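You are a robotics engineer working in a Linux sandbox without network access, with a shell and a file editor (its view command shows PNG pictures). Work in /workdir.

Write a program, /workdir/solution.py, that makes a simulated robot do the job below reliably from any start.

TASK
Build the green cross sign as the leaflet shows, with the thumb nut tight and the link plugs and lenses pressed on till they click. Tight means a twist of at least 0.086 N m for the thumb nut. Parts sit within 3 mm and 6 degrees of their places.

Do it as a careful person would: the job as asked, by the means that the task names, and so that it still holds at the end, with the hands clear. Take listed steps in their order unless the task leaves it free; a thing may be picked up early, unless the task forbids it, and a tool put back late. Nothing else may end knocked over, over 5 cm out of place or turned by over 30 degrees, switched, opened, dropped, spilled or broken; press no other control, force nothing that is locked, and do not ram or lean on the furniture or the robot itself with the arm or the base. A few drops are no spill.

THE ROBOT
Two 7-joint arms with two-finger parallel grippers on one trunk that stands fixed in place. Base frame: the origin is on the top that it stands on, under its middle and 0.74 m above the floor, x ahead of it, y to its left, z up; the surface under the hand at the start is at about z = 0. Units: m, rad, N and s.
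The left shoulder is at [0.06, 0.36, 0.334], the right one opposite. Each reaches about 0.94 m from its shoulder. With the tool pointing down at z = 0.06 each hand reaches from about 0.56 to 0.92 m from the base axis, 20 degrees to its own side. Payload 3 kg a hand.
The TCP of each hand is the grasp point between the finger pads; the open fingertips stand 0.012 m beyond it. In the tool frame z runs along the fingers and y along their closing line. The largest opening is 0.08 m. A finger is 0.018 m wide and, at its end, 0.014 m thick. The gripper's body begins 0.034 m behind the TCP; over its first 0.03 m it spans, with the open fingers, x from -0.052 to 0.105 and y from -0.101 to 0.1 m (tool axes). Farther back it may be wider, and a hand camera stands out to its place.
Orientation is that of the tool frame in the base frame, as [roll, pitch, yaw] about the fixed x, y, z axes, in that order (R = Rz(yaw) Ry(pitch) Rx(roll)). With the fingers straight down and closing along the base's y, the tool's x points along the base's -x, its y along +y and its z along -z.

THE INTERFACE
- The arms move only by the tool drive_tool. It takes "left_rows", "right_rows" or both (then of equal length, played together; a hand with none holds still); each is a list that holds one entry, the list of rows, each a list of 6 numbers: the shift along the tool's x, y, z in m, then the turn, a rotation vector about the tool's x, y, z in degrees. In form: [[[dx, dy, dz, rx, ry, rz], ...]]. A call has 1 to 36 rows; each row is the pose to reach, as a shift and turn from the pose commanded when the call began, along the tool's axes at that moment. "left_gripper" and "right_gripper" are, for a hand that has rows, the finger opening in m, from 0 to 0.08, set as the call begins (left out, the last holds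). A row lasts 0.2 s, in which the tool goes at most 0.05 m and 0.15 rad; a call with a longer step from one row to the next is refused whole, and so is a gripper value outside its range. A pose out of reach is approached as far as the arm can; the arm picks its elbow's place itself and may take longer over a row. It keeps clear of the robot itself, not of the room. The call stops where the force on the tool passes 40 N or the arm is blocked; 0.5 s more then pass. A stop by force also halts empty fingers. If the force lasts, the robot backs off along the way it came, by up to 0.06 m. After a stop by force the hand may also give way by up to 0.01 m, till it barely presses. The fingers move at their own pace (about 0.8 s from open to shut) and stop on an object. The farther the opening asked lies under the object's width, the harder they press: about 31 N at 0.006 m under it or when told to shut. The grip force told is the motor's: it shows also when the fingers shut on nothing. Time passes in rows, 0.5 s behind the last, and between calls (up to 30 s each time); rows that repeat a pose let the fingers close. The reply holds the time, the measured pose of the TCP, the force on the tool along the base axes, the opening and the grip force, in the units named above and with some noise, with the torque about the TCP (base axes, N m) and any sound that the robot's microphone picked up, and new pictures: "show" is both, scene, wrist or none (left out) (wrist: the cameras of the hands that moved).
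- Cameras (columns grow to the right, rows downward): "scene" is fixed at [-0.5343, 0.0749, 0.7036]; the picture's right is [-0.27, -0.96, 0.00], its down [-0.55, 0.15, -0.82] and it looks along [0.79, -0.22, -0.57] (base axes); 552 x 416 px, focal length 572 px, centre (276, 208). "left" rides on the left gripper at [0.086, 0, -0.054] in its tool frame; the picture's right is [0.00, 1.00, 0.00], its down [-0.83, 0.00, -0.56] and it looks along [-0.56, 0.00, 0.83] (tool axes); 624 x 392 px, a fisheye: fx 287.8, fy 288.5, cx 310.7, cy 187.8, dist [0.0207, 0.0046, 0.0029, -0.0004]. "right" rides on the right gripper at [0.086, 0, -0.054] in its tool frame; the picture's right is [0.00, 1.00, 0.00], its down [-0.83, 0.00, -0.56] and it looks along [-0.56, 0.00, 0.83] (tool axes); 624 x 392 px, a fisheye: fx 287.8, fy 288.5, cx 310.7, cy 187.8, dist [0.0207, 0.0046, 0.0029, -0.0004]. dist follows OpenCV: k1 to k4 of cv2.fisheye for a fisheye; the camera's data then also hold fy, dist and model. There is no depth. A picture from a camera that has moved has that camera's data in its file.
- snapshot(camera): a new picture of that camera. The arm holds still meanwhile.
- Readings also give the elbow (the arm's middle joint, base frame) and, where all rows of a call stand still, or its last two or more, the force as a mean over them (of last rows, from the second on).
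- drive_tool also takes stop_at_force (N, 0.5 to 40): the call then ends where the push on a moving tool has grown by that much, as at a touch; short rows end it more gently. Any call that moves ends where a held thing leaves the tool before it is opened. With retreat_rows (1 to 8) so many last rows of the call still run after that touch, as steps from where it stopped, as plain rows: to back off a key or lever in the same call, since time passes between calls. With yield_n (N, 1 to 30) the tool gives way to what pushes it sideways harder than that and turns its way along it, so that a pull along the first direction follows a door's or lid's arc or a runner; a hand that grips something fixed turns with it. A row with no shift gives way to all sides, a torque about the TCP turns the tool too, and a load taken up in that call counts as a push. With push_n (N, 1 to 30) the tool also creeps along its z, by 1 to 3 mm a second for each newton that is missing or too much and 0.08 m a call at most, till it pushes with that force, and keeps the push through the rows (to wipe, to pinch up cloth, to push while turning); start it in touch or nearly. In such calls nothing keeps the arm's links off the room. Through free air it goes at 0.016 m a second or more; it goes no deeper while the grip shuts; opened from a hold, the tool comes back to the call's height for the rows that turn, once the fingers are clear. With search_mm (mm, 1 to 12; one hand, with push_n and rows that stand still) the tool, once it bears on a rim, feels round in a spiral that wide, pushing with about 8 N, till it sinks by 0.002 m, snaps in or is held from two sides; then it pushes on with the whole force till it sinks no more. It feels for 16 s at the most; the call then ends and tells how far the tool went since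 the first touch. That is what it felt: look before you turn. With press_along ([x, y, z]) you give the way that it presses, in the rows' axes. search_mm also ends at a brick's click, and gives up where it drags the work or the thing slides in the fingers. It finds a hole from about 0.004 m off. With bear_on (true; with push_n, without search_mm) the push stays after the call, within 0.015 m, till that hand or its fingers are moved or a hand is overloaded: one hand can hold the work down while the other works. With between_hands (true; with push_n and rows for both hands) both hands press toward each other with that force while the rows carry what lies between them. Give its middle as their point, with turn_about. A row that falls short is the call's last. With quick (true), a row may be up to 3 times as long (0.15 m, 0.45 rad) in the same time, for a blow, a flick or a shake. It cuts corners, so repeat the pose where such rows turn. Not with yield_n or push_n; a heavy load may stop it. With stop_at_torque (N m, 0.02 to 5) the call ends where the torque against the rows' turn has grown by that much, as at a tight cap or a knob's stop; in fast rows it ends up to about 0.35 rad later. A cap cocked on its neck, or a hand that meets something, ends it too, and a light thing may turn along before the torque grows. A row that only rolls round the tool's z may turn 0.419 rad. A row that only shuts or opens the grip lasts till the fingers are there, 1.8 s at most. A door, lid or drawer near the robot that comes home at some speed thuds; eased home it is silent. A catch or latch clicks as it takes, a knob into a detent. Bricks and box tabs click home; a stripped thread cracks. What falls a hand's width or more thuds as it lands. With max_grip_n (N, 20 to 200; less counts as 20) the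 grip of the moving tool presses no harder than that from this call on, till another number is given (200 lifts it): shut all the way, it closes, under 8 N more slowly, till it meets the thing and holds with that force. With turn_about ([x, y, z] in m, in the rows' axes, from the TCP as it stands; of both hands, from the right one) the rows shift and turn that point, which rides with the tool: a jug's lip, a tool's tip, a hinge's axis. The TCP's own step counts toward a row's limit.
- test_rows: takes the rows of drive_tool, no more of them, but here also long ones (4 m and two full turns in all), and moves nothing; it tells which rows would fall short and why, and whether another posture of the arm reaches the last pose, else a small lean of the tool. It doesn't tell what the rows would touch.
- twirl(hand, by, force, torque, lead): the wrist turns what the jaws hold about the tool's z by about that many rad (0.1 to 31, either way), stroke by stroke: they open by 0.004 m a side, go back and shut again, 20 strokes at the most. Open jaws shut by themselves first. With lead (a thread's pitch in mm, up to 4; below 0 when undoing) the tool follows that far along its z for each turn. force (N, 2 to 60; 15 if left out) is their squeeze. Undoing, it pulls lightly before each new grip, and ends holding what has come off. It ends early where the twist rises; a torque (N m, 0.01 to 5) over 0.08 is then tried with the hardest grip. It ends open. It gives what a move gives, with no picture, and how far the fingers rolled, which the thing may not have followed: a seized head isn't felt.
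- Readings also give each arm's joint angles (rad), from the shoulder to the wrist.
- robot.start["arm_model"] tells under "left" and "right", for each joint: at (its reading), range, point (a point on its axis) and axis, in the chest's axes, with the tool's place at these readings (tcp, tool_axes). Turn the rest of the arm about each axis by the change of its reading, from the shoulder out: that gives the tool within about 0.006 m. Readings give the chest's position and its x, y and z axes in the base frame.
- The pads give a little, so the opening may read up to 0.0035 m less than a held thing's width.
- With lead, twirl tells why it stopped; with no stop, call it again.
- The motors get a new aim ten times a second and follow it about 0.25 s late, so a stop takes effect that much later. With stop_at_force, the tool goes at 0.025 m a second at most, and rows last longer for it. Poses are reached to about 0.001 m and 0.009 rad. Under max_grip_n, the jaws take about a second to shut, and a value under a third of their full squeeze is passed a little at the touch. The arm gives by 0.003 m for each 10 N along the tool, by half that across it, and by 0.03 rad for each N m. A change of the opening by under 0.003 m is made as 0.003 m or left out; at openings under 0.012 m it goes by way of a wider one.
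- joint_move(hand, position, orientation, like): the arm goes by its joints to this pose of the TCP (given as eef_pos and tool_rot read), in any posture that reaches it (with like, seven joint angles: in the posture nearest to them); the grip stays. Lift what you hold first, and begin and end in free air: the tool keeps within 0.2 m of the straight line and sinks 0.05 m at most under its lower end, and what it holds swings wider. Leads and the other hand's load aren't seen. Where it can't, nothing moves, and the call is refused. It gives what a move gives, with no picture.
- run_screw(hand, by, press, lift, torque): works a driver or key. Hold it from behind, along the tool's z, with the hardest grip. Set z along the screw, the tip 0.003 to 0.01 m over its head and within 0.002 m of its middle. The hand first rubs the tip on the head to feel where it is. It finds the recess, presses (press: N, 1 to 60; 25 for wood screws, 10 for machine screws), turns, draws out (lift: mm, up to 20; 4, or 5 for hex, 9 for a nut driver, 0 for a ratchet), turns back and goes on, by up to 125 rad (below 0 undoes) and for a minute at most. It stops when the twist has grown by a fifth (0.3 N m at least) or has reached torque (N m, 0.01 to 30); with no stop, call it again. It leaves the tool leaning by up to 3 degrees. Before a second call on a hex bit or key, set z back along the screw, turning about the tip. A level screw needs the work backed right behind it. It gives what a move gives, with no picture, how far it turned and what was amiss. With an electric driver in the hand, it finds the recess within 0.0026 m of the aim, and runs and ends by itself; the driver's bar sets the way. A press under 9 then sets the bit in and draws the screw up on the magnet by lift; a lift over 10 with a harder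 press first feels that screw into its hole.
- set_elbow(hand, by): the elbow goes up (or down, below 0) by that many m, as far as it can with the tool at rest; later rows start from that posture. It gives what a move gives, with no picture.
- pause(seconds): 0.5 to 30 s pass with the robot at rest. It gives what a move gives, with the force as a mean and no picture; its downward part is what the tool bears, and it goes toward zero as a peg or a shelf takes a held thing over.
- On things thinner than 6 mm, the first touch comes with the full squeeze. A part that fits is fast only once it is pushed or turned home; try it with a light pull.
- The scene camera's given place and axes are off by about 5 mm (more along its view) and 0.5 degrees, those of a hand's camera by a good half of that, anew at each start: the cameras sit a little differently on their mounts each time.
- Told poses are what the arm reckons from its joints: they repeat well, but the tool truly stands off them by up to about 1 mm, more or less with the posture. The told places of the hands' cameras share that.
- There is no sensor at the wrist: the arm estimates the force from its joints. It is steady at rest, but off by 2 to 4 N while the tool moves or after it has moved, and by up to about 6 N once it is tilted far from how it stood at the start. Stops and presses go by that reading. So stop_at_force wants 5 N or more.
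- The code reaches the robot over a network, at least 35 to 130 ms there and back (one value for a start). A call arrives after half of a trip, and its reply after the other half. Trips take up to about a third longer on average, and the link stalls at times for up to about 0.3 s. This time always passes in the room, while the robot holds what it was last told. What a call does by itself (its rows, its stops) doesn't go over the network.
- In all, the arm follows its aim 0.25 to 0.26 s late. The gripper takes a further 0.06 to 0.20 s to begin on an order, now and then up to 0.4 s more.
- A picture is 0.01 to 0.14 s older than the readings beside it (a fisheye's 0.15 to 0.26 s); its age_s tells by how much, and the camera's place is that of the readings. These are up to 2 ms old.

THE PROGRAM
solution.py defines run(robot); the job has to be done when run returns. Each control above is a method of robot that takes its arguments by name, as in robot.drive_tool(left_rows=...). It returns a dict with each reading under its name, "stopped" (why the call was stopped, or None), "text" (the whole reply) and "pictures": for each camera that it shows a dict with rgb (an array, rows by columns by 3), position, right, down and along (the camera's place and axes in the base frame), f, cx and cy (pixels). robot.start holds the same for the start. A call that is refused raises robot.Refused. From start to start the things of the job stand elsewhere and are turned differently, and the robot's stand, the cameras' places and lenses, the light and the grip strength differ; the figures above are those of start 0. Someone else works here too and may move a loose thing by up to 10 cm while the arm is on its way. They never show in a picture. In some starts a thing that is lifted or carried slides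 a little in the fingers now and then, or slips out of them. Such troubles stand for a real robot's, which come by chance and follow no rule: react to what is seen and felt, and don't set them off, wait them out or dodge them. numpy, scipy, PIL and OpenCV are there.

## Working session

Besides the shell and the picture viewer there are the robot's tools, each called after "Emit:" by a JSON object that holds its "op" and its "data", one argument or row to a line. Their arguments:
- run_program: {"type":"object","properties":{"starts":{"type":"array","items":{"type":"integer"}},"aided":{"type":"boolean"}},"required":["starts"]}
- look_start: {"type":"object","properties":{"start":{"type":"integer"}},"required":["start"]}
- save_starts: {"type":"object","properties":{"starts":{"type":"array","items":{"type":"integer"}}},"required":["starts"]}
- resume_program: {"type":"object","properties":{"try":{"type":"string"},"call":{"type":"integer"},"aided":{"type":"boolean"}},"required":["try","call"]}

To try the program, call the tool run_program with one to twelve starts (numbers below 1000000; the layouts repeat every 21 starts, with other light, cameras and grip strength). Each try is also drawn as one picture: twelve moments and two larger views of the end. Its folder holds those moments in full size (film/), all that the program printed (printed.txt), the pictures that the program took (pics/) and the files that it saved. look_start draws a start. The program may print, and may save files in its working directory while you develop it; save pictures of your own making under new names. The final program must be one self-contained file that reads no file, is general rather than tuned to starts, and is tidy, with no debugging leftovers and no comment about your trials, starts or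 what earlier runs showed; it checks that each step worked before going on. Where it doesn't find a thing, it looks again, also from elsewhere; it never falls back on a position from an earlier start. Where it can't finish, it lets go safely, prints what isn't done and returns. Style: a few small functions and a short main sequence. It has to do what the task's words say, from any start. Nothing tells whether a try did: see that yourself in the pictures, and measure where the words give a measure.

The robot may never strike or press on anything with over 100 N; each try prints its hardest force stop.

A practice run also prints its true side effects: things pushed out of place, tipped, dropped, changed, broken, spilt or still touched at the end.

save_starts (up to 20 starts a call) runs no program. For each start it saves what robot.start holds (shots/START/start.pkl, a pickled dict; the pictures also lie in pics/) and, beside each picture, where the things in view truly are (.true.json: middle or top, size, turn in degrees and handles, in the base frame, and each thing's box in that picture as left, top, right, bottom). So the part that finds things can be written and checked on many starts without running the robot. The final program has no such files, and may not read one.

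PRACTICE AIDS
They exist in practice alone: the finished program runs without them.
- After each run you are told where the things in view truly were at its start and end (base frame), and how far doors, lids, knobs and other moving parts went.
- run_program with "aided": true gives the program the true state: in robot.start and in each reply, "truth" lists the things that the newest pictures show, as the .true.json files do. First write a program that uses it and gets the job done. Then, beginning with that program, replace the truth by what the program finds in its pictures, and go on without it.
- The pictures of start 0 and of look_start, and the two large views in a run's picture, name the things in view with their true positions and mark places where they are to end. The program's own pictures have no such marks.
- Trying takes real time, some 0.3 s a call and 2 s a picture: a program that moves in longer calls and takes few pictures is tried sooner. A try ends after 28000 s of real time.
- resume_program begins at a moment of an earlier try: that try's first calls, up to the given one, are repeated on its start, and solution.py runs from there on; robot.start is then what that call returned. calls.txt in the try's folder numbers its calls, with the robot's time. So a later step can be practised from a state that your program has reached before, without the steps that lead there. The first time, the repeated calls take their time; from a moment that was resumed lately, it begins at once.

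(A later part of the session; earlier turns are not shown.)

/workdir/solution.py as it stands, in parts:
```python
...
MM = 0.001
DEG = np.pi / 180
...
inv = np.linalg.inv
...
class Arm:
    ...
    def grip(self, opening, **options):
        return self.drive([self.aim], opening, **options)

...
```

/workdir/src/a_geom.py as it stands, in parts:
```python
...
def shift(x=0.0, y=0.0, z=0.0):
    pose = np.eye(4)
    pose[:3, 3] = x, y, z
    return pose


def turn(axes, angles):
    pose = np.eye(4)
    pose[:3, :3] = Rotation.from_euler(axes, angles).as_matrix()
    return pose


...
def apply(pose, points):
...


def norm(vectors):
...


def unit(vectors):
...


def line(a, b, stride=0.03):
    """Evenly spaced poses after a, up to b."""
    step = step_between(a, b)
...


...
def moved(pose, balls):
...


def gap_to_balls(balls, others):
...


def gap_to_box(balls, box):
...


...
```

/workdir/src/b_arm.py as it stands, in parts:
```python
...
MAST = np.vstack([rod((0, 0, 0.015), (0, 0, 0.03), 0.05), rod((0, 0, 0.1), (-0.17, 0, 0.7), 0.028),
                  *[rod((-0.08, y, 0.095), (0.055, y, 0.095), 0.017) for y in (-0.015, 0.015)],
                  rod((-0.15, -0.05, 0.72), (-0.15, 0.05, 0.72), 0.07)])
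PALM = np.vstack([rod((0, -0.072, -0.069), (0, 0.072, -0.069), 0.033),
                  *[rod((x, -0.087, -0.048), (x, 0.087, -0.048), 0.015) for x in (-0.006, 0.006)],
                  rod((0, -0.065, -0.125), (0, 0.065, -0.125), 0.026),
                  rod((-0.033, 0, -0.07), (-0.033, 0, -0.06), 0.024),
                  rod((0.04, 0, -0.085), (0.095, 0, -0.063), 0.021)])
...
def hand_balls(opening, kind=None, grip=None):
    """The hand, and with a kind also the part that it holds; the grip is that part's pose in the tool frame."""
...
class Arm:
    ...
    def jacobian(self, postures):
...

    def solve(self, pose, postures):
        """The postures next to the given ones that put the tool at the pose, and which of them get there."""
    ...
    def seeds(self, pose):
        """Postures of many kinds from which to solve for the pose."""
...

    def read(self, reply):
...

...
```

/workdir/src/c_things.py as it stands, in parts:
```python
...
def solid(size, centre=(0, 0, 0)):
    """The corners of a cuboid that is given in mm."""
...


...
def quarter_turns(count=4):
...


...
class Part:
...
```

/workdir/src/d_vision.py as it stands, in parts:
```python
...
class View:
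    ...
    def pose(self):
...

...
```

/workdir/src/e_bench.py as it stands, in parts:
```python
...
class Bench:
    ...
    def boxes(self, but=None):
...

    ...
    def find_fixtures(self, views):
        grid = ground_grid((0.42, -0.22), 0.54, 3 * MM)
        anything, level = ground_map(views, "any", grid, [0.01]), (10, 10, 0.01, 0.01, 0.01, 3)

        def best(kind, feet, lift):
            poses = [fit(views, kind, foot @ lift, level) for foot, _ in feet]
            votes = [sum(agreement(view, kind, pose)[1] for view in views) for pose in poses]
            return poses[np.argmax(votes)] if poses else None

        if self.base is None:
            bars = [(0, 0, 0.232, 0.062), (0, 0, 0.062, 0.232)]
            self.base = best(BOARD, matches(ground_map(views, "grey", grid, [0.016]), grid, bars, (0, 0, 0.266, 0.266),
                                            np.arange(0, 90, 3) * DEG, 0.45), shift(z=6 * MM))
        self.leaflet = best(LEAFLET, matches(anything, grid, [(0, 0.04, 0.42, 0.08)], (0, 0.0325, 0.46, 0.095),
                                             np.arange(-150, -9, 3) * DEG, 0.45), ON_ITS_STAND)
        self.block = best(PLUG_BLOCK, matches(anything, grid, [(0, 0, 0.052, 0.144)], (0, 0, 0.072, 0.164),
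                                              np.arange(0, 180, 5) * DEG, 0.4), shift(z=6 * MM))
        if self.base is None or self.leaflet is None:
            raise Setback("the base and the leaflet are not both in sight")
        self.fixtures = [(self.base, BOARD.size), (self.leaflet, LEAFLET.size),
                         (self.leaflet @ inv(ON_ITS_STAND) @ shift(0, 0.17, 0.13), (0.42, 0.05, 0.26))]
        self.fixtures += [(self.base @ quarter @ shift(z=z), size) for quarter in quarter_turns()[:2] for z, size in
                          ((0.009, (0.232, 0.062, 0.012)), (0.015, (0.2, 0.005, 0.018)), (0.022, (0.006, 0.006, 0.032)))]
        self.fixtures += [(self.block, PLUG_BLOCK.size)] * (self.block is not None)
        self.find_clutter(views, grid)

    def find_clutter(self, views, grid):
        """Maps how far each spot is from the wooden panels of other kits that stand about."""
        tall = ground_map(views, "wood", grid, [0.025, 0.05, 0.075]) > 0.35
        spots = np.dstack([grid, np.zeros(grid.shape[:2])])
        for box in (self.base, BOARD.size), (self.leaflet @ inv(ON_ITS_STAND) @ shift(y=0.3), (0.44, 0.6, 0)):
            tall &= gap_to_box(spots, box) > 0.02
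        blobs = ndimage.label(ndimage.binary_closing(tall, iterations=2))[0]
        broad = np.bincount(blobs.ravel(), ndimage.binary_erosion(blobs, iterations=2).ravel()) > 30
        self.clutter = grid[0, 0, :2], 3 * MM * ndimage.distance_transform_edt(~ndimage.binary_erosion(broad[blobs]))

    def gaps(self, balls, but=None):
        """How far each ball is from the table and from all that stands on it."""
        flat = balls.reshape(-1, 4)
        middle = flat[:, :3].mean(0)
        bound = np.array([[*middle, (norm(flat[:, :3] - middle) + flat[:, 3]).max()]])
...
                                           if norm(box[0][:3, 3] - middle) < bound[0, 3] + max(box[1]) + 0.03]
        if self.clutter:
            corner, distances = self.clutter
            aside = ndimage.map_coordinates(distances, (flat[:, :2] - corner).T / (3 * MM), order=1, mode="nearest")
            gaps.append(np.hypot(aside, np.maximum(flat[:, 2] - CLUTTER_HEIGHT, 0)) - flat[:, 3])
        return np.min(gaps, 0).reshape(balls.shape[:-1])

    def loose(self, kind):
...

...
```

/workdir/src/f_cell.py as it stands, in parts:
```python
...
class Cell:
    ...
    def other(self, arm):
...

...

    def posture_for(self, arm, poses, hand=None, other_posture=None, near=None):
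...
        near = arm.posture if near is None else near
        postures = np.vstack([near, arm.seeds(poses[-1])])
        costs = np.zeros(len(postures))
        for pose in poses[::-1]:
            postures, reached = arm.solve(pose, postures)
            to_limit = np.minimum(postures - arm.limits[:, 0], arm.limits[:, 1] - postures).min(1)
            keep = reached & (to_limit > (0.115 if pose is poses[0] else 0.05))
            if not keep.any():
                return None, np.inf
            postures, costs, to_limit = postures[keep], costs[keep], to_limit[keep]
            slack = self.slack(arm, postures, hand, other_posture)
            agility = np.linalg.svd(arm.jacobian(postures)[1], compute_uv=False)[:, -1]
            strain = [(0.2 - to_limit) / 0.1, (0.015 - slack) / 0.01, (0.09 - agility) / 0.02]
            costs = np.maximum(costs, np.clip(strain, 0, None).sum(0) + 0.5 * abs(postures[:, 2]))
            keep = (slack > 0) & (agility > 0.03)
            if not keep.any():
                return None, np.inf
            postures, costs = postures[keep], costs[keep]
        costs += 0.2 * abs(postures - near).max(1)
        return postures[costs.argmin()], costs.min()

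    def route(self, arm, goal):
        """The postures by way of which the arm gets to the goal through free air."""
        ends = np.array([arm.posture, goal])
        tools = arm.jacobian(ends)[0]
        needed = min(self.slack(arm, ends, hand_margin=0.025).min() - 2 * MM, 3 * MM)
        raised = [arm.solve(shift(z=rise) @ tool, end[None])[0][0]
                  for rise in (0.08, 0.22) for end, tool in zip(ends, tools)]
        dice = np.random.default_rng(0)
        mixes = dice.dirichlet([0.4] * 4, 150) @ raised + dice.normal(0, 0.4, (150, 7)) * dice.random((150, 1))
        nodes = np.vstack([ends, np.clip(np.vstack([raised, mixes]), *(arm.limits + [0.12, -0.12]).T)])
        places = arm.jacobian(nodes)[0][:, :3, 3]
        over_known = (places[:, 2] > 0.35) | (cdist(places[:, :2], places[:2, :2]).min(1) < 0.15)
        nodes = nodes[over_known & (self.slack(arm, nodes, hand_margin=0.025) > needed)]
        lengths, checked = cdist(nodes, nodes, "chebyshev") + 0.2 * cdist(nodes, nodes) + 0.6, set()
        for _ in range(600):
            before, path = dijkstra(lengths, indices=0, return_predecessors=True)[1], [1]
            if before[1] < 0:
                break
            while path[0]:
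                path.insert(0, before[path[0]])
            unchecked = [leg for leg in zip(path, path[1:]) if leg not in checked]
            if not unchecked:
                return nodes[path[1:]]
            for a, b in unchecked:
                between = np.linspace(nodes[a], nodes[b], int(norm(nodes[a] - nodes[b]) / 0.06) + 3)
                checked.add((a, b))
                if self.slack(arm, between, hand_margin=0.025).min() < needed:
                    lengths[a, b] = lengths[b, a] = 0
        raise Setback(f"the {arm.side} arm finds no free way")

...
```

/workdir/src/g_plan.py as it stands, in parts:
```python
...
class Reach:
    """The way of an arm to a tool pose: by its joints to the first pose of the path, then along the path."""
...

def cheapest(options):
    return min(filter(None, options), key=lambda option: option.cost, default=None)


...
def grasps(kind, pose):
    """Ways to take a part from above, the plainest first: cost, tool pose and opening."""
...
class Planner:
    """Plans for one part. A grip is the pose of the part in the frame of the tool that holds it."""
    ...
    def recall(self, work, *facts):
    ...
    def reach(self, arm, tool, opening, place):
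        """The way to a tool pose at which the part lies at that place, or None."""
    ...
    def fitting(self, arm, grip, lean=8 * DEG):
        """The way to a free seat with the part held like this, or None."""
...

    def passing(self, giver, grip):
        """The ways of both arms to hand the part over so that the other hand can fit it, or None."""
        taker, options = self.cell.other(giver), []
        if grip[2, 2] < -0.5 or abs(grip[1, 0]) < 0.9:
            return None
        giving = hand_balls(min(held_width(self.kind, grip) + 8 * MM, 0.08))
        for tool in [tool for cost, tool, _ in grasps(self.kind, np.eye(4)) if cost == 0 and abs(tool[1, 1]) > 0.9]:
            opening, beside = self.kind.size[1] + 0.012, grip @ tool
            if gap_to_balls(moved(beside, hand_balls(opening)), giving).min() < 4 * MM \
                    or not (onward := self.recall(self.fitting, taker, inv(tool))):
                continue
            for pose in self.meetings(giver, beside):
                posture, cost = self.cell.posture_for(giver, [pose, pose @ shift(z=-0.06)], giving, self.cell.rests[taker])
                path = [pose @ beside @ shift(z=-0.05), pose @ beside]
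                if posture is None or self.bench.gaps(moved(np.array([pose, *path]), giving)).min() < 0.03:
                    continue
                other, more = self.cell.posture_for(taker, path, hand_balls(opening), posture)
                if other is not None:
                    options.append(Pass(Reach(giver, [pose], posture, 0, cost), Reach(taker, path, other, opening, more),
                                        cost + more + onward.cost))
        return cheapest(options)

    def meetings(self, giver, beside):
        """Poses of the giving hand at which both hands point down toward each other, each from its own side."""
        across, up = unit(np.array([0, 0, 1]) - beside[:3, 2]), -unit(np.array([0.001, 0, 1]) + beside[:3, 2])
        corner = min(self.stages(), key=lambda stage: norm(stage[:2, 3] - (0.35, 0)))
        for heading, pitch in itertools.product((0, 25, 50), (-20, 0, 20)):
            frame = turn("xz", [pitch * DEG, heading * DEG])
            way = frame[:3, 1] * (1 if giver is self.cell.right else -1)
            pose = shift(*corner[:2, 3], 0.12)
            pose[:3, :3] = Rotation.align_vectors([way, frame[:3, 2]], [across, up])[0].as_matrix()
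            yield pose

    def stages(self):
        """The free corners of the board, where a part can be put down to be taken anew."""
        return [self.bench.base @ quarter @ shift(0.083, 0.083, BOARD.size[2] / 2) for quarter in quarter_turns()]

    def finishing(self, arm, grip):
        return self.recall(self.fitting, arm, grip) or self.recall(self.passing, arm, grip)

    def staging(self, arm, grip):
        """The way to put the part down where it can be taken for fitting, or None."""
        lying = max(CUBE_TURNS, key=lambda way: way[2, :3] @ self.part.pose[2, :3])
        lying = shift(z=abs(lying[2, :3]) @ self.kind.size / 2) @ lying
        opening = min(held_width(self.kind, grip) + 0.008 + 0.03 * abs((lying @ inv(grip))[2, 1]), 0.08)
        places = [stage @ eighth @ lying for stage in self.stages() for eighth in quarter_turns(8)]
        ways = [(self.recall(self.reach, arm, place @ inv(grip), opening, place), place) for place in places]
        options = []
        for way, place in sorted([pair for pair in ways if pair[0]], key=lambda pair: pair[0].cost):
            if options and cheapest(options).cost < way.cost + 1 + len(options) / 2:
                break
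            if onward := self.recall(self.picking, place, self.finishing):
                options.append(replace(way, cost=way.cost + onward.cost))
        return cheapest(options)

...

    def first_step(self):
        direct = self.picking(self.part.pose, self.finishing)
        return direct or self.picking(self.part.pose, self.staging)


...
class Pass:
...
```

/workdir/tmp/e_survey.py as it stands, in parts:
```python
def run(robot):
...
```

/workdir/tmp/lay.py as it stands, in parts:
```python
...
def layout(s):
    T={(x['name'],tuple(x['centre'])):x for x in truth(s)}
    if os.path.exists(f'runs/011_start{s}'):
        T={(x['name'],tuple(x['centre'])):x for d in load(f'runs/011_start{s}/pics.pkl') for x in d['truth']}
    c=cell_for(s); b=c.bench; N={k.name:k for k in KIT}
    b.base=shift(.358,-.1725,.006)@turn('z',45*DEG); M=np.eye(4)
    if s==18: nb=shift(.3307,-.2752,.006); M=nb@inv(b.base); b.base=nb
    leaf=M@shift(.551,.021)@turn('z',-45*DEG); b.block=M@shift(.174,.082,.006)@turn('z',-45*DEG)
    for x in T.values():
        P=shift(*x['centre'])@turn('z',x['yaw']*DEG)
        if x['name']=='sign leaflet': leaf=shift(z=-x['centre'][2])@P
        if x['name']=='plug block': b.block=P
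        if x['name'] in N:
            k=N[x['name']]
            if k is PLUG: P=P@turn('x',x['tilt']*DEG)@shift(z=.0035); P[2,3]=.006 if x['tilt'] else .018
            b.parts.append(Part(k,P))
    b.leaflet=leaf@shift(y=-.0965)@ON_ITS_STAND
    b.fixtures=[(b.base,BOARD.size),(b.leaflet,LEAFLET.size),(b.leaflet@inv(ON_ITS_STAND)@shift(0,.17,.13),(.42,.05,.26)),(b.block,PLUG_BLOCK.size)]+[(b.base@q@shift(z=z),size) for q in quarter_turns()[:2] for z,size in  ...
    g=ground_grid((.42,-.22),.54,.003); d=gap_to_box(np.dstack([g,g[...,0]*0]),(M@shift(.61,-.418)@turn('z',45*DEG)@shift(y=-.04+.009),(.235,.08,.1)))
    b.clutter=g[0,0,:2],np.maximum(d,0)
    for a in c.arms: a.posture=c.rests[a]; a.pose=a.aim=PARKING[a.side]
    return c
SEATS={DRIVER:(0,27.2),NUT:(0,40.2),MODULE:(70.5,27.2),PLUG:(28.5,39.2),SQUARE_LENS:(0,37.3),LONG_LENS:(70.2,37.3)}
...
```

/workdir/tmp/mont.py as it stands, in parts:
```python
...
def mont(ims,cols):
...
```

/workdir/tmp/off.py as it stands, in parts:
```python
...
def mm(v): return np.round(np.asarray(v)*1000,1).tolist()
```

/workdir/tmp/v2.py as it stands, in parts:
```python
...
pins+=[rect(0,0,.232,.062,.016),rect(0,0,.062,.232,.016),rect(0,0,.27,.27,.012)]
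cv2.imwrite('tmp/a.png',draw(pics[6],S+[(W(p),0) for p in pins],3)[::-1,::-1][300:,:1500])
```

```bash
cd /workdir && python3 - <<'E'
p='/workdir/src/e_bench.py'; s=open(p).read()
a=s.index("        self.fixtures = [(self.base, BOARD.size), (self.leaflet"); b=s.index("    def find_clutter")
s=s[:a]+'''        self.list_fixtures()
        self.find_clutter(views, grid)

    def list_fixtures(self):
        prop = self.leaflet @ inv(ON_ITS_STAND) @ shift(0, 0.17, 0.13), (0.42, 0.05, 0.26)
        stud = self.base @ shift(z=0.022), (0.006, 0.006, 0.032)
        self.fixtures = [(self.base, BOARD.size), (self.leaflet, LEAFLET.size), prop, stud]
        for quarter in quarter_turns():
            self.fixtures += [(self.base @ quarter @ shift(0.055, 0, 0.009), (0.11, 0.047, 0.012)),
                              (self.base @ quarter @ shift(0.0785, 0, 0.015), (0.043, 0.005, 0.018))]
        self.fixtures += [(self.block, PLUG_BLOCK.size)] * (self.block is not None)

'''+s[b:]
s=s.replace('''        middle = flat[:, :3].mean(0)
        bound = np.array([[*middle, (norm(flat[:, :3] - middle) + flat[:, 3]).max()]])
        gaps = [flat[:, 2] - flat[:, 3]] + [gap_to_box(flat, box) for box in self.boxes(but)
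                                           if norm(box[0][:3, 3] - middle) < bound[0, 3] + max(box[1]) + 0.03]
''','''        low, high = (flat[:, :3] - flat[:, 3:]).min(0), (flat[:, :3] + flat[:, 3:]).max(0)
        near = [(pose, size) for pose, size in self.boxes(but)
                if norm(pose[:3, 3].clip(low, high) - pose[:3, 3]) < 0.8 * max(size) + 0.03]
        gaps = [flat[:, 2] - flat[:, 3]] + [gap_to_box(flat, box) for box in near]
''')
open(p,'w').write(s)
p='/workdir/tmp/lay.py'; s=open(p).read()
a=s.index("    b.fixtures=["); b=s.index("    g=ground_grid"); s=s[:a]+"    b.list_fixtures()\n"+s[b:]
open(p,'w').write(s)
E
cat > tmp/t.py <<'E'
from lay import *
import cProfile,pstats
c=layout(0); b=c.bench; p=b.loose(PLUG)[1]
seats=[b.base@shift(.0285,0,.0332)]
P=Planner(c,p,seats)
cProfile.run('r=P.first_step()','tmp/prof'); pstats.Stats('tmp/prof').sort_stats('cumtime').print_stats(18)
E
OMP_NUM_THREADS=1 python3 tmp/t.py | tail -24 | cut -c1-130
```

```text
   Ordered by: cumulative time
   List reduced from 221 to 18 due to restriction <18>

   ncalls  tottime  percall  cumtime  percall filename:lineno(function)
        1    0.000    0.000    3.306    3.306 {built-in method builtins.exec}
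        1    0.000    0.000    3.306    3.306 <string>:1(<module>)
        1    0.000    0.000    3.306    3.306 /workdir/src/g_plan.py:145(first_step)
        1    0.001    0.001    3.306    3.306 /workdir/src/g_plan.py:131(picking)
   147/93    0.002    0.000    3.291    0.035 /workdir/src/g_plan.py:49(recall)
       82    0.029    0.000    2.784    0.034 /workdir/src/f_cell.py:44(posture_for)
       21    0.000    0.000    1.999    0.095 /workdir/src/g_plan.py:113(finishing)
       21    0.004    0.000    1.998    0.095 /workdir/src/g_plan.py:76(passing)
      159    0.163    0.001    1.824    0.011 /workdir/src/f_cell.py:31(slack)
       72    0.004    0.000    1.623    0.023 /workdir/src/g_plan.py:55(reach)
      183    0.293    0.002    1.131    0.006 /workdir/src/a_geom.py:81(gap_to_balls)
      162    0.167    0.001    0.825    0.005 /workdir/src/b_arm.py:88(solve)
      183    0.601    0.003    0.601    0.003 {built-in method scipy.spatial._distance_pybind.cdist_euclidean}
      263    0.044    0.000    0.518    0.002 /workdir/src/e_bench.py:77(gaps)
     1841    0.092    0.000    0.439    0.000 /workdir/src/b_arm.py:81(jacobian)
    22202    0.438    0.000    0.438    0.000 {method 'reduce' of 'numpy.ufunc' objects}
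     3384    0.001    0.000    0.336    0.000 {built-in method builtins.min}
```

```bash
cd /workdir && python3 - <<'E'
p='/workdir/src/f_cell.py'; s=open(p).read()
a=s.index("    def posture_for"); b=s.index("    def route")
s=s[:a]+'''    def posture_for(self, arm, poses, hand=None, other_posture=None):
        """The best posture at the first of the poses from which the arm can follow all of them, and its cost."""
        postures, chain, costs = arm.seeds(poses[-1]), [], 0
        if not 0.19 < norm((poses[-1] @ shift(z=-0.207))[:3, 3] - arm.points[0]) < 0.8:
            return None, np.inf
        for pose in poses[::-1]:
            postures, reached = arm.solve(pose, postures)
            to_limit = np.minimum(postures - arm.limits[:, 0], arm.limits[:, 1] - postures).min(1)
            agility = np.linalg.svd(arm.jacobian(postures)[1], compute_uv=False)[:, -1]
            strain = np.clip([(0.25 - to_limit) / 0.1, (0.09 - agility) / 0.02], 0, None).sum(0)
            keep = reached & (agility > 0.03) & (to_limit > (0.115 if pose is poses[0] else 0.06))
            costs = np.maximum(costs, strain + 0.5 * abs(postures[:, 2]) + 0.2 * abs(postures[:, 4]))[keep]
            chain, postures = [link[keep] for link in chain + [postures]], postures[keep]
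            if not keep.any():
                return None, np.inf
        best, distinct = (None, np.inf), np.unique((postures / 0.4).round(), axis=0, return_index=True)[1]
        for i in sorted(distinct, key=costs.__getitem__)[:8]:
            if costs[i] < best[1] - 0.3:
                slack = self.slack(arm, np.array([link[i] for link in chain]), hand, other_posture).min()
                if slack > 0 and (cost := costs[i] + max(0, 1.5 - slack / 0.01)) < best[1]:
                    best = postures[i], cost
        return best

'''+s[b:]
open(p,'w').write(s)
p='/workdir/src/g_plan.py'; s=open(p).read()
s=s.replace('''def cheapest(options):
    return min(filter(None, options), key=lambda option: option.cost, default=None)
''','''def cheapest(options, good_enough=1.0):
    """The cheapest of the options that exist. The search is the sooner content, the more of them it has seen."""
    best = None
    for count, option in enumerate(filter(None, options)):
        best = option if best is None or option.cost < best.cost else best
        if best.cost < good_enough + 0.5 * count:
            break
    return best


def followed_by(way, next_step, extra=0.0):
    """The way with the cost of the next step added, or None unless both exist."""
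    onward = way and next_step()
    return onward and replace(way, cost=way.cost + onward.cost / 2 + extra)
''')
a=s.index("        places = [stage @ eighth"); b=s.index("    def first_step")
s=s[:a]+'''        places = [stage @ eighth @ lying for eighth in quarter_turns(8) for stage in self.stages()]
        return cheapest((followed_by(self.recall(self.reach, arm, place @ inv(grip), opening, place),
                                     lambda: self.recall(self.picking, place, self.finishing)) for place in places), 2)

    def picking(self, place, then):
        """The way to take the part from that place such that the next step is possible, or None."""
        return cheapest((followed_by(self.recall(self.reach, arm, tool, opening, place),
                                     lambda: self.recall(then, arm, inv(tool) @ place), cost)
                         for cost, tool, opening in grasps(self.kind, place) for arm in self.cell.arms
                         if then == self.staging or abs(tool[2, 1]) < 0.1 and -0.4 < tool[2, 0] < 0.1), 2)

'''+s[b:]
s=s.replace('''        """The ways of both arms to hand the part over so that the other hand can fit it, or None."""
        taker, options = self.cell.other(giver), []
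        if grip[2, 2] < -0.5 or abs(grip[1, 0]) < 0.9:
            return None
''','''        """Ways of both arms to hand over a part that is not held from its top, so that the other hand can fit it."""
        taker = self.cell.other(giver)
        if grip[2, 2] < -0.5 or abs(grip[1, 0]) < 0.9:
            return
''').replace("def passing(","def passes(")
s=s.replace('''                    options.append(Pass(Reach(giver, [pose], posture, 0, cost), Reach(taker, path, other, opening, more),
                                        cost + more + onward.cost))
        return cheapest(options)
''','''                    yield Pass(Reach(giver, [pose], posture, 0, cost), Reach(taker, path, other, opening, more),
                               cost + more + onward.cost)
''')
s=s.replace("or self.recall(self.passing, arm, grip)","or cheapest(self.passes(arm, grip), 2)")
open(p,'w').write(s)
E
OMP_NUM_THREADS=1 timeout 570 python3 tmp/lay.py
```

```text
0 258s dri:L0 thu:L2 lig:LS3 lig:L2 lig:L1 lig:R0 **FAIL link plug [279.3, 2.8] -51.0** **FAIL link plug [316.4, 172.5] 136.0** **FAIL link plug [192.8, -65.5] -3.0** **FAIL link plug [255.5, -39.5] -135.0** squ:LS3 lon:R2 lon:RS6 lon:L1 lon:R3
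1 106s dri:RS3 thu:L1 lig:L1 lig:L1 lig:R1 lig:R2 lin:R2 **FAIL link plug [102.1, -152.4] 118.0** **FAIL link plug [86.6, -40.3] 48.0** **FAIL link plug [101.3, 92.4] 42.0** squ:R3 lon:R1 lon:R1 lon:L3 lon:RS8
2 255s dri:L2 thu:L0 lig:L2 lig:L2 lig:L1 **FAIL light module [333.0, 54.0] -52.0** **FAIL link plug [235.6, -12.6] -80.0** **FAIL link plug [293.9, 167.5] -64.0** **FAIL link plug [182.1, -5.8] 37.0** **FAIL link plug [132.7, -161.4] 12.0** squ:R3 lon:LS2 lon:R3 lon:RS5 lon:RS1
3 201s dri:RS4 thu:L1 lig:L0 lig:L1 lig:R0 lig:L1 **FAIL link plug [357.3, 231.6] 138.0** **FAIL link plug [88.5, 131.2] 94.0** **FAIL link plug [278.3, 82.3] 111.0** **FAIL link plug [151.5, -186.5] -135.0** squ:R2 lon:R1 lon:RS6 lon:L1 lon:R3
```

```bash
cd /workdir && cat > tmp/t.py <<'E'
from lay import *
c=layout(0); b=c.bench; p=b.loose(PLUG)[1]
seats=[b.base@shift(.0285,0,.0332)]
P=Planner(c,p,seats)
place=P.stages()[1]@shift(z=.006)@turn('x',90*DEG)
for cost,tool,op in grasps(PLUG,place):
    grip=inv(tool)@place
    if abs(grip[1,0])>.99 and op>.05 and grip[1,0]>0:
        giving=hand_balls(.045)
        out=[]
        for t in [t for cs,t,_ in grasps(PLUG,np.eye(4)) if cs==0 and abs(t[1,1])>.9][:1]:
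            B=moved(grip@t,hand_balls(.024)); n=len(PALM)
            out=[mm(gap_to_balls(x,y).min()) for x in (B[:n],B[n:]) for y in (giving[:n],giving[n:])]
        print(cost,round(np.degrees(np.arcsin(tool[2,0]))),'pins along tool',(-grip[:3,2]).round(2),mm(grip[:3,3]),out,mm(b.gaps(moved(tool,PALM)).min()),[bool(P.reach(a,tool,op,place)) for a in c.arms],[[round(x.cost,1) for x in P.passes(a,grip)] for a in c.arms])
E
OMP_NUM_THREADS=1 python3 tmp/t.py | sed 's/np.float64//g'
```

```text
0.0 0 pins along tool [ 1.  0. -0.] [0.0, -0.0, 7.5] [-15.5, 34.0, 4.1, 13.6] 28.5 [True, True] [[], []]
1.0 20 pins along tool [0.94 0.   0.34] [-2.1, 0.0, 9.7] [-35.4, 30.2, -4.2, 13.1] 25.9 [True, True] [[], []]
1.0 -20 pins along tool [ 0.94  0.   -0.34] [2.1, 0.0, 9.7] [7.9, 33.0, 17.3, 13.1] 26.4 [False, False] [[(5.3), (4.4), (4.9), (4.0)], [(4.3), (2.7), (2.7)]]
2.0 40 pins along tool [0.77 0.   0.64] [-4.8, 0.0, 9.7] [-50.7, 22.1, -11.1, 13.1] 3.2 [True, True] [[], []]
```

```bash
cd /workdir && cat > tmp/t.py <<'E'
from lay import *
c=layout(0); b=c.bench; p=b.loose(PLUG)[1]
seats=[b.base@shift(.0285,0,.0332)]
P=Planner(c,p,seats)
for e in quarter_turns(8):
  place=P.stages()[1]@e@shift(z=.006)@turn('x',90*DEG)
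  for cost,tool,op in grasps(PLUG,place):
    grip=inv(tool)@place
    if abs(grip[1,0])>.99 and op>.05 and grip[1,0]>0 and tool[2,0]<-.1:
        raised=shift(z=.026)@tool; path=[raised@shift(z=-.03),raised,tool]; hand=hand_balls(op); swept=moved(np.array([path[0], *line(raised, tool, 0.01), raised]), hand)
        print(mm(b.gaps(swept,p).min(1)),[mm(gap_to_box(swept,x).min()) for x in Part(PLUG,place).boxes],[c.posture_for(a,path[::2],hand,c.rests[c.other(a)])[1] for a in c.arms],[bool(P.reach(a,tool,op,place)) for a in c.arms],[bool(P.finishing(a,grip)) for a in c.arms],bool(P.picking(place,P.finishing)))
E
OMP_NUM_THREADS=1 python3 tmp/t.py | sed 's/np.float64//g'
```

```text
[52.5, 19.6, 11.0, 2.3, 28.3] [7.0, 9.6, 9.6] [inf, inf] [False, False] [True, True] False
[52.7, 19.6, 11.0, 2.3, 28.3] [7.0, 9.6, 9.6] [(0.0755151065241493), (4.200705495977665)] [True, True] [True, True] True
[52.5, 19.6, 11.0, 2.3, 28.3] [7.0, 9.6, 9.6] [(0.057995188422124255), (3.1539587426440923)] [True, True] [True, True] True
[43.8, 6.9, -1.7, -10.4, 15.6] [7.0, 9.6, 9.6] [(0.12705308723448658), (2.128206022439438)] [False, False] [True, True] False
[52.5, 19.6, 11.0, 2.3, 28.3] [7.0, 9.6, 9.6] [(0.26563988311895304), (1.0457539797876874)] [True, True] [True, True] True
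[52.7, 19.6, 11.0, 2.3, 28.3] [7.0, 9.6, 9.6] [(1.0945969827113824), (1.6386597922060524)] [True, True] [True, True] True
[52.5, 19.6, 11.0, 2.3, 28.3] [7.0, 9.6, 9.6] [(0.8130882309911818), (2.85423454634473)] [True, True] [True, True] True
[56.5, 19.6, 11.0, 2.3, 28.3] [7.0, 9.6, 9.6] [(0.26067477915666026), inf] [True, False] [True, True] True
```

```bash
cd /workdir && cat > tmp/t.py <<'E'
from lay import *
import collections
R=collections.defaultdict(list)
for s in (1,18):
  c=layout(s); b=c.bench; p=b.loose(PLUG)[1]
  b.parts=[x for x in b.parts if x.kind in (PLUG,LONG_LENS,SQUARE_LENS)]+[Part(k,b.base@q@shift(SEATS[k][0]*MM,0,(SEATS[k][1]-6)*MM),fitted=True) for k in (DRIVER,NUT,MODULE) for q in quarter_turns()[:KIT[k]]]
  P=Planner(c,p,[b.base@shift(.0285,0,.0332)])
  place=turn('x',90*DEG)
  grip=[inv(t)@place for _,t,o in grasps(PLUG,place) if (inv(t)@place)[1,0]>.99 and t[2,0]<-.1][0]; giving=hand_balls(.045)
  tools=[t for cs,t,_ in grasps(PLUG,np.eye(4)) if cs==0 and abs(t[1,1])>.9]
  print([[(lambda r:r and round(r.cost,1))(P.fitting(a,inv(t))) for t in tools] for a in c.arms])
  for giver in c.arms:
    taker=c.other(giver)
    for pos,heading,pitch,roll in itertools.product([(.3,0,.12),(.35,-.06,.14),(.3,-.05,.2)],(0,25),(-20,0,20),(-40,0)):
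        beside=grip@tools[0]; across, up = unit(np.array([0, 0, 1]) - beside[:3, 2]), -unit(np.array([0.001, 0, 1]) + beside[:3, 2])
        frame=turn('yxz',[roll*DEG,pitch*DEG,heading*DEG]); pose=shift(*pos); pose[:3,:3]=Rotation.align_vectors([frame[:3,1]*(1 if giver is c.right else -1),frame[:3,2]],[across,up])[0].as_matrix()
        q,cost=c.posture_for(giver,[pose,pose@shift(z=-.06)],giving,c.rests[taker]); best=99
        for t in tools:
            path=[pose@grip@t@shift(z=-.05),pose@grip@t]
            if q is not None and b.gaps(moved(np.array([pose,*path]),giving)).min()>.02: best=min(best,cost+c.posture_for(taker,path,hand_balls(.024),q)[1])
        R[pos,heading,pitch,roll].append(round(float(best),1))
for k,v in sorted(R.items(),key=lambda kv:sum(kv[1]))[:16]: print(k,v)
E
OMP_NUM_THREADS=1 python3 tmp/t.py | sed 's/np.float64//g'
```

```text
[[(0.0), (0.0)], [(0.9), (0.9)]]
[[(0.1), (0.1)], [(3.6), (3.6)]]
((0.35, -0.06, 0.14), 0, 0, 0) [2.7, 2.8, 2.7, 2.8]
((0.3, -0.05, 0.2), 0, 0, 0) [3.5, 3.0, 3.5, 3.0]
((0.3, 0, 0.12), 0, 0, 0) [3.4, 3.4, 3.4, 3.4]
((0.3, -0.05, 0.2), 25, 20, -40) [5.0, 5.3, 5.0, 5.3]
((0.3, 0, 0.12), 25, 20, -40) [99.0, 6.0, 3.3, 6.0]
((0.35, -0.06, 0.14), 0, -20, 0) [99.0, 99.0, 3.0, 3.0]
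((0.35, -0.06, 0.14), 25, 20, -40) [99.0, 99.0, 3.3, 4.4]
((0.35, -0.06, 0.14), 25, 0, 0) [4.2, 99.0, 4.2, 99.0]
((0.35, -0.06, 0.14), 25, 20, 0) [99.0, 99.0, 4.7, 4.7]
((0.3, 0, 0.12), 25, 20, 0) [99.0, 99.0, 5.5, 4.0]
((0.3, 0, 0.12), 0, -20, 0) [5.7, 99.0, 4.4, 99.0]
((0.3, -0.05, 0.2), 25, 0, -40) [5.3, 99.0, 5.3, 99.0]
((0.3, -0.05, 0.2), 0, -20, 0) [99.0, 5.5, 99.0, 5.5]
((0.35, -0.06, 0.14), 25, 0, -40) [99.0, 5.6, 99.0, 5.6]
((0.35, -0.06, 0.14), 25, -20, -40) [99.0, 7.5, 99.0, 7.5]
((0.3, -0.05, 0.2), 0, 20, 0) [8.0, 99.0, 8.0, 99.0]
```

```bash
cd /workdir && python3 - <<'E'
p='/workdir/src/g_plan.py'; s=open(p).read()
a=s.index("        corner = min(self.stages()"); b=s.index("    def stages")
s=s[:a]+'''        for pitch, place in itertools.product((0, 10, -10), ((0.355, -0.06, 0.11), (0.3, -0.05, 0.18))):
            frame, pose = turn("x", pitch * DEG), shift(*place)
            way = frame[:3, 1] * (1 if giver is self.cell.right else -1)
            pose[:3, :3] = Rotation.align_vectors([way, frame[:3, 2]], [across, up])[0].as_matrix()
            yield pose

'''+s[b:]
open(p,'w').write(s)
E
cat > tmp/t.py <<'E'
from lay import *
c=layout(0); b=c.bench
b.parts=[x for x in b.parts if x.kind in (PLUG,LONG_LENS,SQUARE_LENS)]+[Part(k,b.base@q@shift(SEATS[k][0]*MM,0,(SEATS[k][1]-6)*MM),fitted=True) for k in (DRIVER,NUT,MODULE) for q in quarter_turns()[:KIT[k]]]
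for p in b.loose(PLUG):
  P=Planner(c,p,[b.base@shift(.0285,0,.0332)]); t=time.time()
  r=P.picking(p.pose,P.finishing); print(r and r.cost,time.time()-t,len(P.known))
  r=P.first_step(); print(r and r.cost,time.time()-t,len(P.known))
E
OMP_NUM_THREADS=1 python3 tmp/t.py
```

```text
None 0.5350592136383057 92
1.659626988898974 2.406665563583374 301
2.5146971346269904 0.8810470104217529 83
2.5146971346269904 0.8915157318115234 83
None 0.20499706268310547 72
1.1810437167385297 2.756232261657715 358
None 0.5698878765106201 92
1.9252876389116245 2.0976169109344482 235
```

```bash
cd /workdir && OMP_NUM_THREADS=1 timeout 570 python3 tmp/lay.py
```

```text
0 12s dri:L0 thu:L2 lig:LS3 lig:L2 lig:L1 lig:R0 lin:LS2 lin:Rp3 lin:RS1 lin:LS2 squ:LS3 lon:R2 lon:RS6 lon:L1 lon:R3
1 12s dri:RS3 thu:L1 lig:L1 lig:L1 lig:R1 lig:R2 lin:RS1 lin:R2 lin:Lp4 **FAIL link plug [86.6, -40.3] 48.0** squ:R3 lon:R1 lon:R1 lon:L3 lon:RS8
2 9s dri:L2 thu:L0 lig:L2 lig:L2 lig:L1 **FAIL light module [333.0, 54.0] -52.0** lin:Lp4 lin:Rp4 lin:RS2 lin:Rp3 squ:R3 lon:LS2 lon:R3 lon:RS5 lon:RS1
3 14s dri:RS4 thu:L1 lig:L0 lig:L1 lig:R0 lig:L1 lin:LS1 lin:Rp4 lin:RS2 lin:RS2 squ:R2 lon:R1 lon:RS6 lon:L1 lon:R3
4 14s dri:L1 thu:L0 lig:L1 lig:L2 lig:LS2 lig:R2 lin:Rp4 lin:RS1 lin:RS2 lin:Lp4 squ:R2 lon:R1 lon:RS7 lon:R2 lon:RS2
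5 8s dri:L0 thu:LS2 lig:LS2 lig:L2 lig:L2 lig:RS1 lin:Rp5 lin:Lp4 lin:Rp3 squ:R2 lon:LS4 lon:R3 lon:L3 lon:RS4
6 22s dri:R1 **FAIL thumb nut [70.0, 29.0] 141.0** lig:L1 lig:L0 lig:R2 lig:L1 lin:LS2 lin:RS1 lin:LS3 lin:RS3 squ:R3 lon:R1 lon:L4 lon:L2 lon:R2
7 15s dri:R4 **FAIL thumb nut [258.0, -70.0] -42.0** lig:R1 lig:L5 lig:R2 lig:L2 lin:LS2 lin:LS2 lin:Rp5 **FAIL link plug [424.7, -29.2] -22.0** squ:L2 lon:R1 lon:R3 lon:L2 lon:RS6
8 14s dri:LS2 thu:L1 lig:L2 lig:L1 lig:L1 lig:R1 lin:LS1 lin:RS2 **FAIL link plug [346.9, 25.1] 57.0** **FAIL link plug [261.5, -58.1] 26.0** squ:LS3 lon:R1 lon:R3 lon:L2 lon:RS5
9 22s dri:LS2 thu:L0 lig:LS3 lig:L1 lig:R1 lig:R2 lin:LS2 lin:LS2 lin:RS3 lin:RS3 squ:LS4 lon:R1 lon:RS6 lon:R2 lon:RS2
10 12s dri:L2 thu:LS3 lig:L1 lig:L2 lig:L1 lig:L0 lin:Rp3 lin:Lp5 lin:RS2 **FAIL link plug [403.3, 201.6] -11.0** squ:R2 lon:LS2 lon:RS6 lon:L1 lon:RS2
11 10s dri:L0 thu:L0 lig:R1 lig:L2 lig:L2 lig:R1 lin:RS1 lin:LS1 lin:LS2 lin:Rp3 squ:R2 lon:R1 lon:LS2 lon:RS3 lon:R2
12 11s dri:L2 thu:RS2 lig:L1 lig:R0 lig:L1 lig:RS2 lin:RS1 lin:RS2 lin:Rp3 lin:Lp3 squ:R1 lon:LS4 lon:R2 lon:L1 lon:RS1
13 12s dri:L0 thu:R1 lig:L1 lig:LS2 lig:R1 lig:RS2 lin:Lp3 lin:RS1 lin:Lp6 **FAIL link plug [235.6, -73.2] -104.0** squ:RS2 lon:L2 lon:RS9 lon:R2 lon:RS3
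14 15s dri:L0 thu:L2 lig:L1 lig:LS2 lig:R3 lig:L3 lin:Rp8 lin:RS1 lin:Rp5 **FAIL link plug [308.4, -5.7] 79.0** squ:R2 lon:LS5 lon:R3 lon:L1 lon:RS8
15 9s dri:L1 thu:R1 lig:R1 lig:LS4 lig:L1 lig:R1 lin:Lp3 lin:Rp3 lin:R1 **FAIL link plug [358.5, 188.5] -171.0** squ:R2 lon:L2 lon:RS6 lon:R1 lon:RS0
16 22s dri:LS3 thu:L0 lig:R1 lig:L1 lig:LS2 lig:R1 lin:Lp4 lin:RS3 lin:Lp5 **FAIL link plug [86.4, -43.1] -28.0** squ:R2 lon:LS7 lon:R3 lon:R1 lon:RS2
17 16s dri:L1 thu:L2 lig:L0 lig:L1 lig:LS1 lig:R0 lin:Lp4 lin:LS2 lin:RS1 lin:RS2 squ:LS2 lon:R1 lon:R3 lon:L1 lon:RS2
18 15s dri:L1 **FAIL thumb nut [301.0, -131.0] -84.0** lig:L1 lig:L0 lig:LS0 lig:LS1 lin:LS1 lin:LS2 lin:Rp3 lin:Rp3 squ:RS2 lon:RS4 lon:R3 lon:RS3 lon:RS5
19 12s dri:LS3 lig:LS0 lig:R0 lig:L1 lig:LS2 lin:LS1 lin:Lp4 lin:Lp5 lin:RS1 squ:LS2 lon:R1 lon:R3 lon:L2 lon:RS1
```

```bash
cd /workdir && cat > tmp/t.py <<'E'
from lay import *
F=[(1,PLUG,.0866,-.04),(16,PLUG,.086,-.043),(6,NUT,.07,.029),(7,NUT,.258,-.07),(8,PLUG,.347,.025),(8,PLUG,.2615,-.058),(13,PLUG,.236,-.073),(14,PLUG,.308,-.006),(2,MODULE,.333,.054),(7,PLUG,.425,-.029),(10,PLUG,.403,.2),(15,PLUG,.358,.188)]
ims=[]
for s,k,x,y in F:
    c=layout(s); b=c.bench; order=list(KIT); b.parts=[p for p in b.parts if order.index(p.kind)>=order.index(k)]
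    im=np.full((400,400,3),255,np.uint8); P=lambda p:np.c_[200-(p[:,1]-y)*1500,200-(p[:,0]-x)*1500].astype(np.int32)
    for pose,size in b.boxes(): cv2.polylines(im,[cv2.convexHull(P(apply(pose,solid(np.array(size)*1000))))],True,(0,0,0))
    for m in MAST:
        if m[2]<.2: cv2.circle(im,P(m[None])[0].tolist(),int(m[3]*1500),(200,0,0))
    cv2.putText(im,str(s),(5,25),0,.9,(0,0,200),2); cv2.rectangle(im,(0,0),(399,399),(0,0,255)); ims.append(im)
cv2.imwrite('tmp/a.png',mont(ims,4))
E
OMP_NUM_THREADS=1 python3 tmp/t.py
```

```text
(no output)
```

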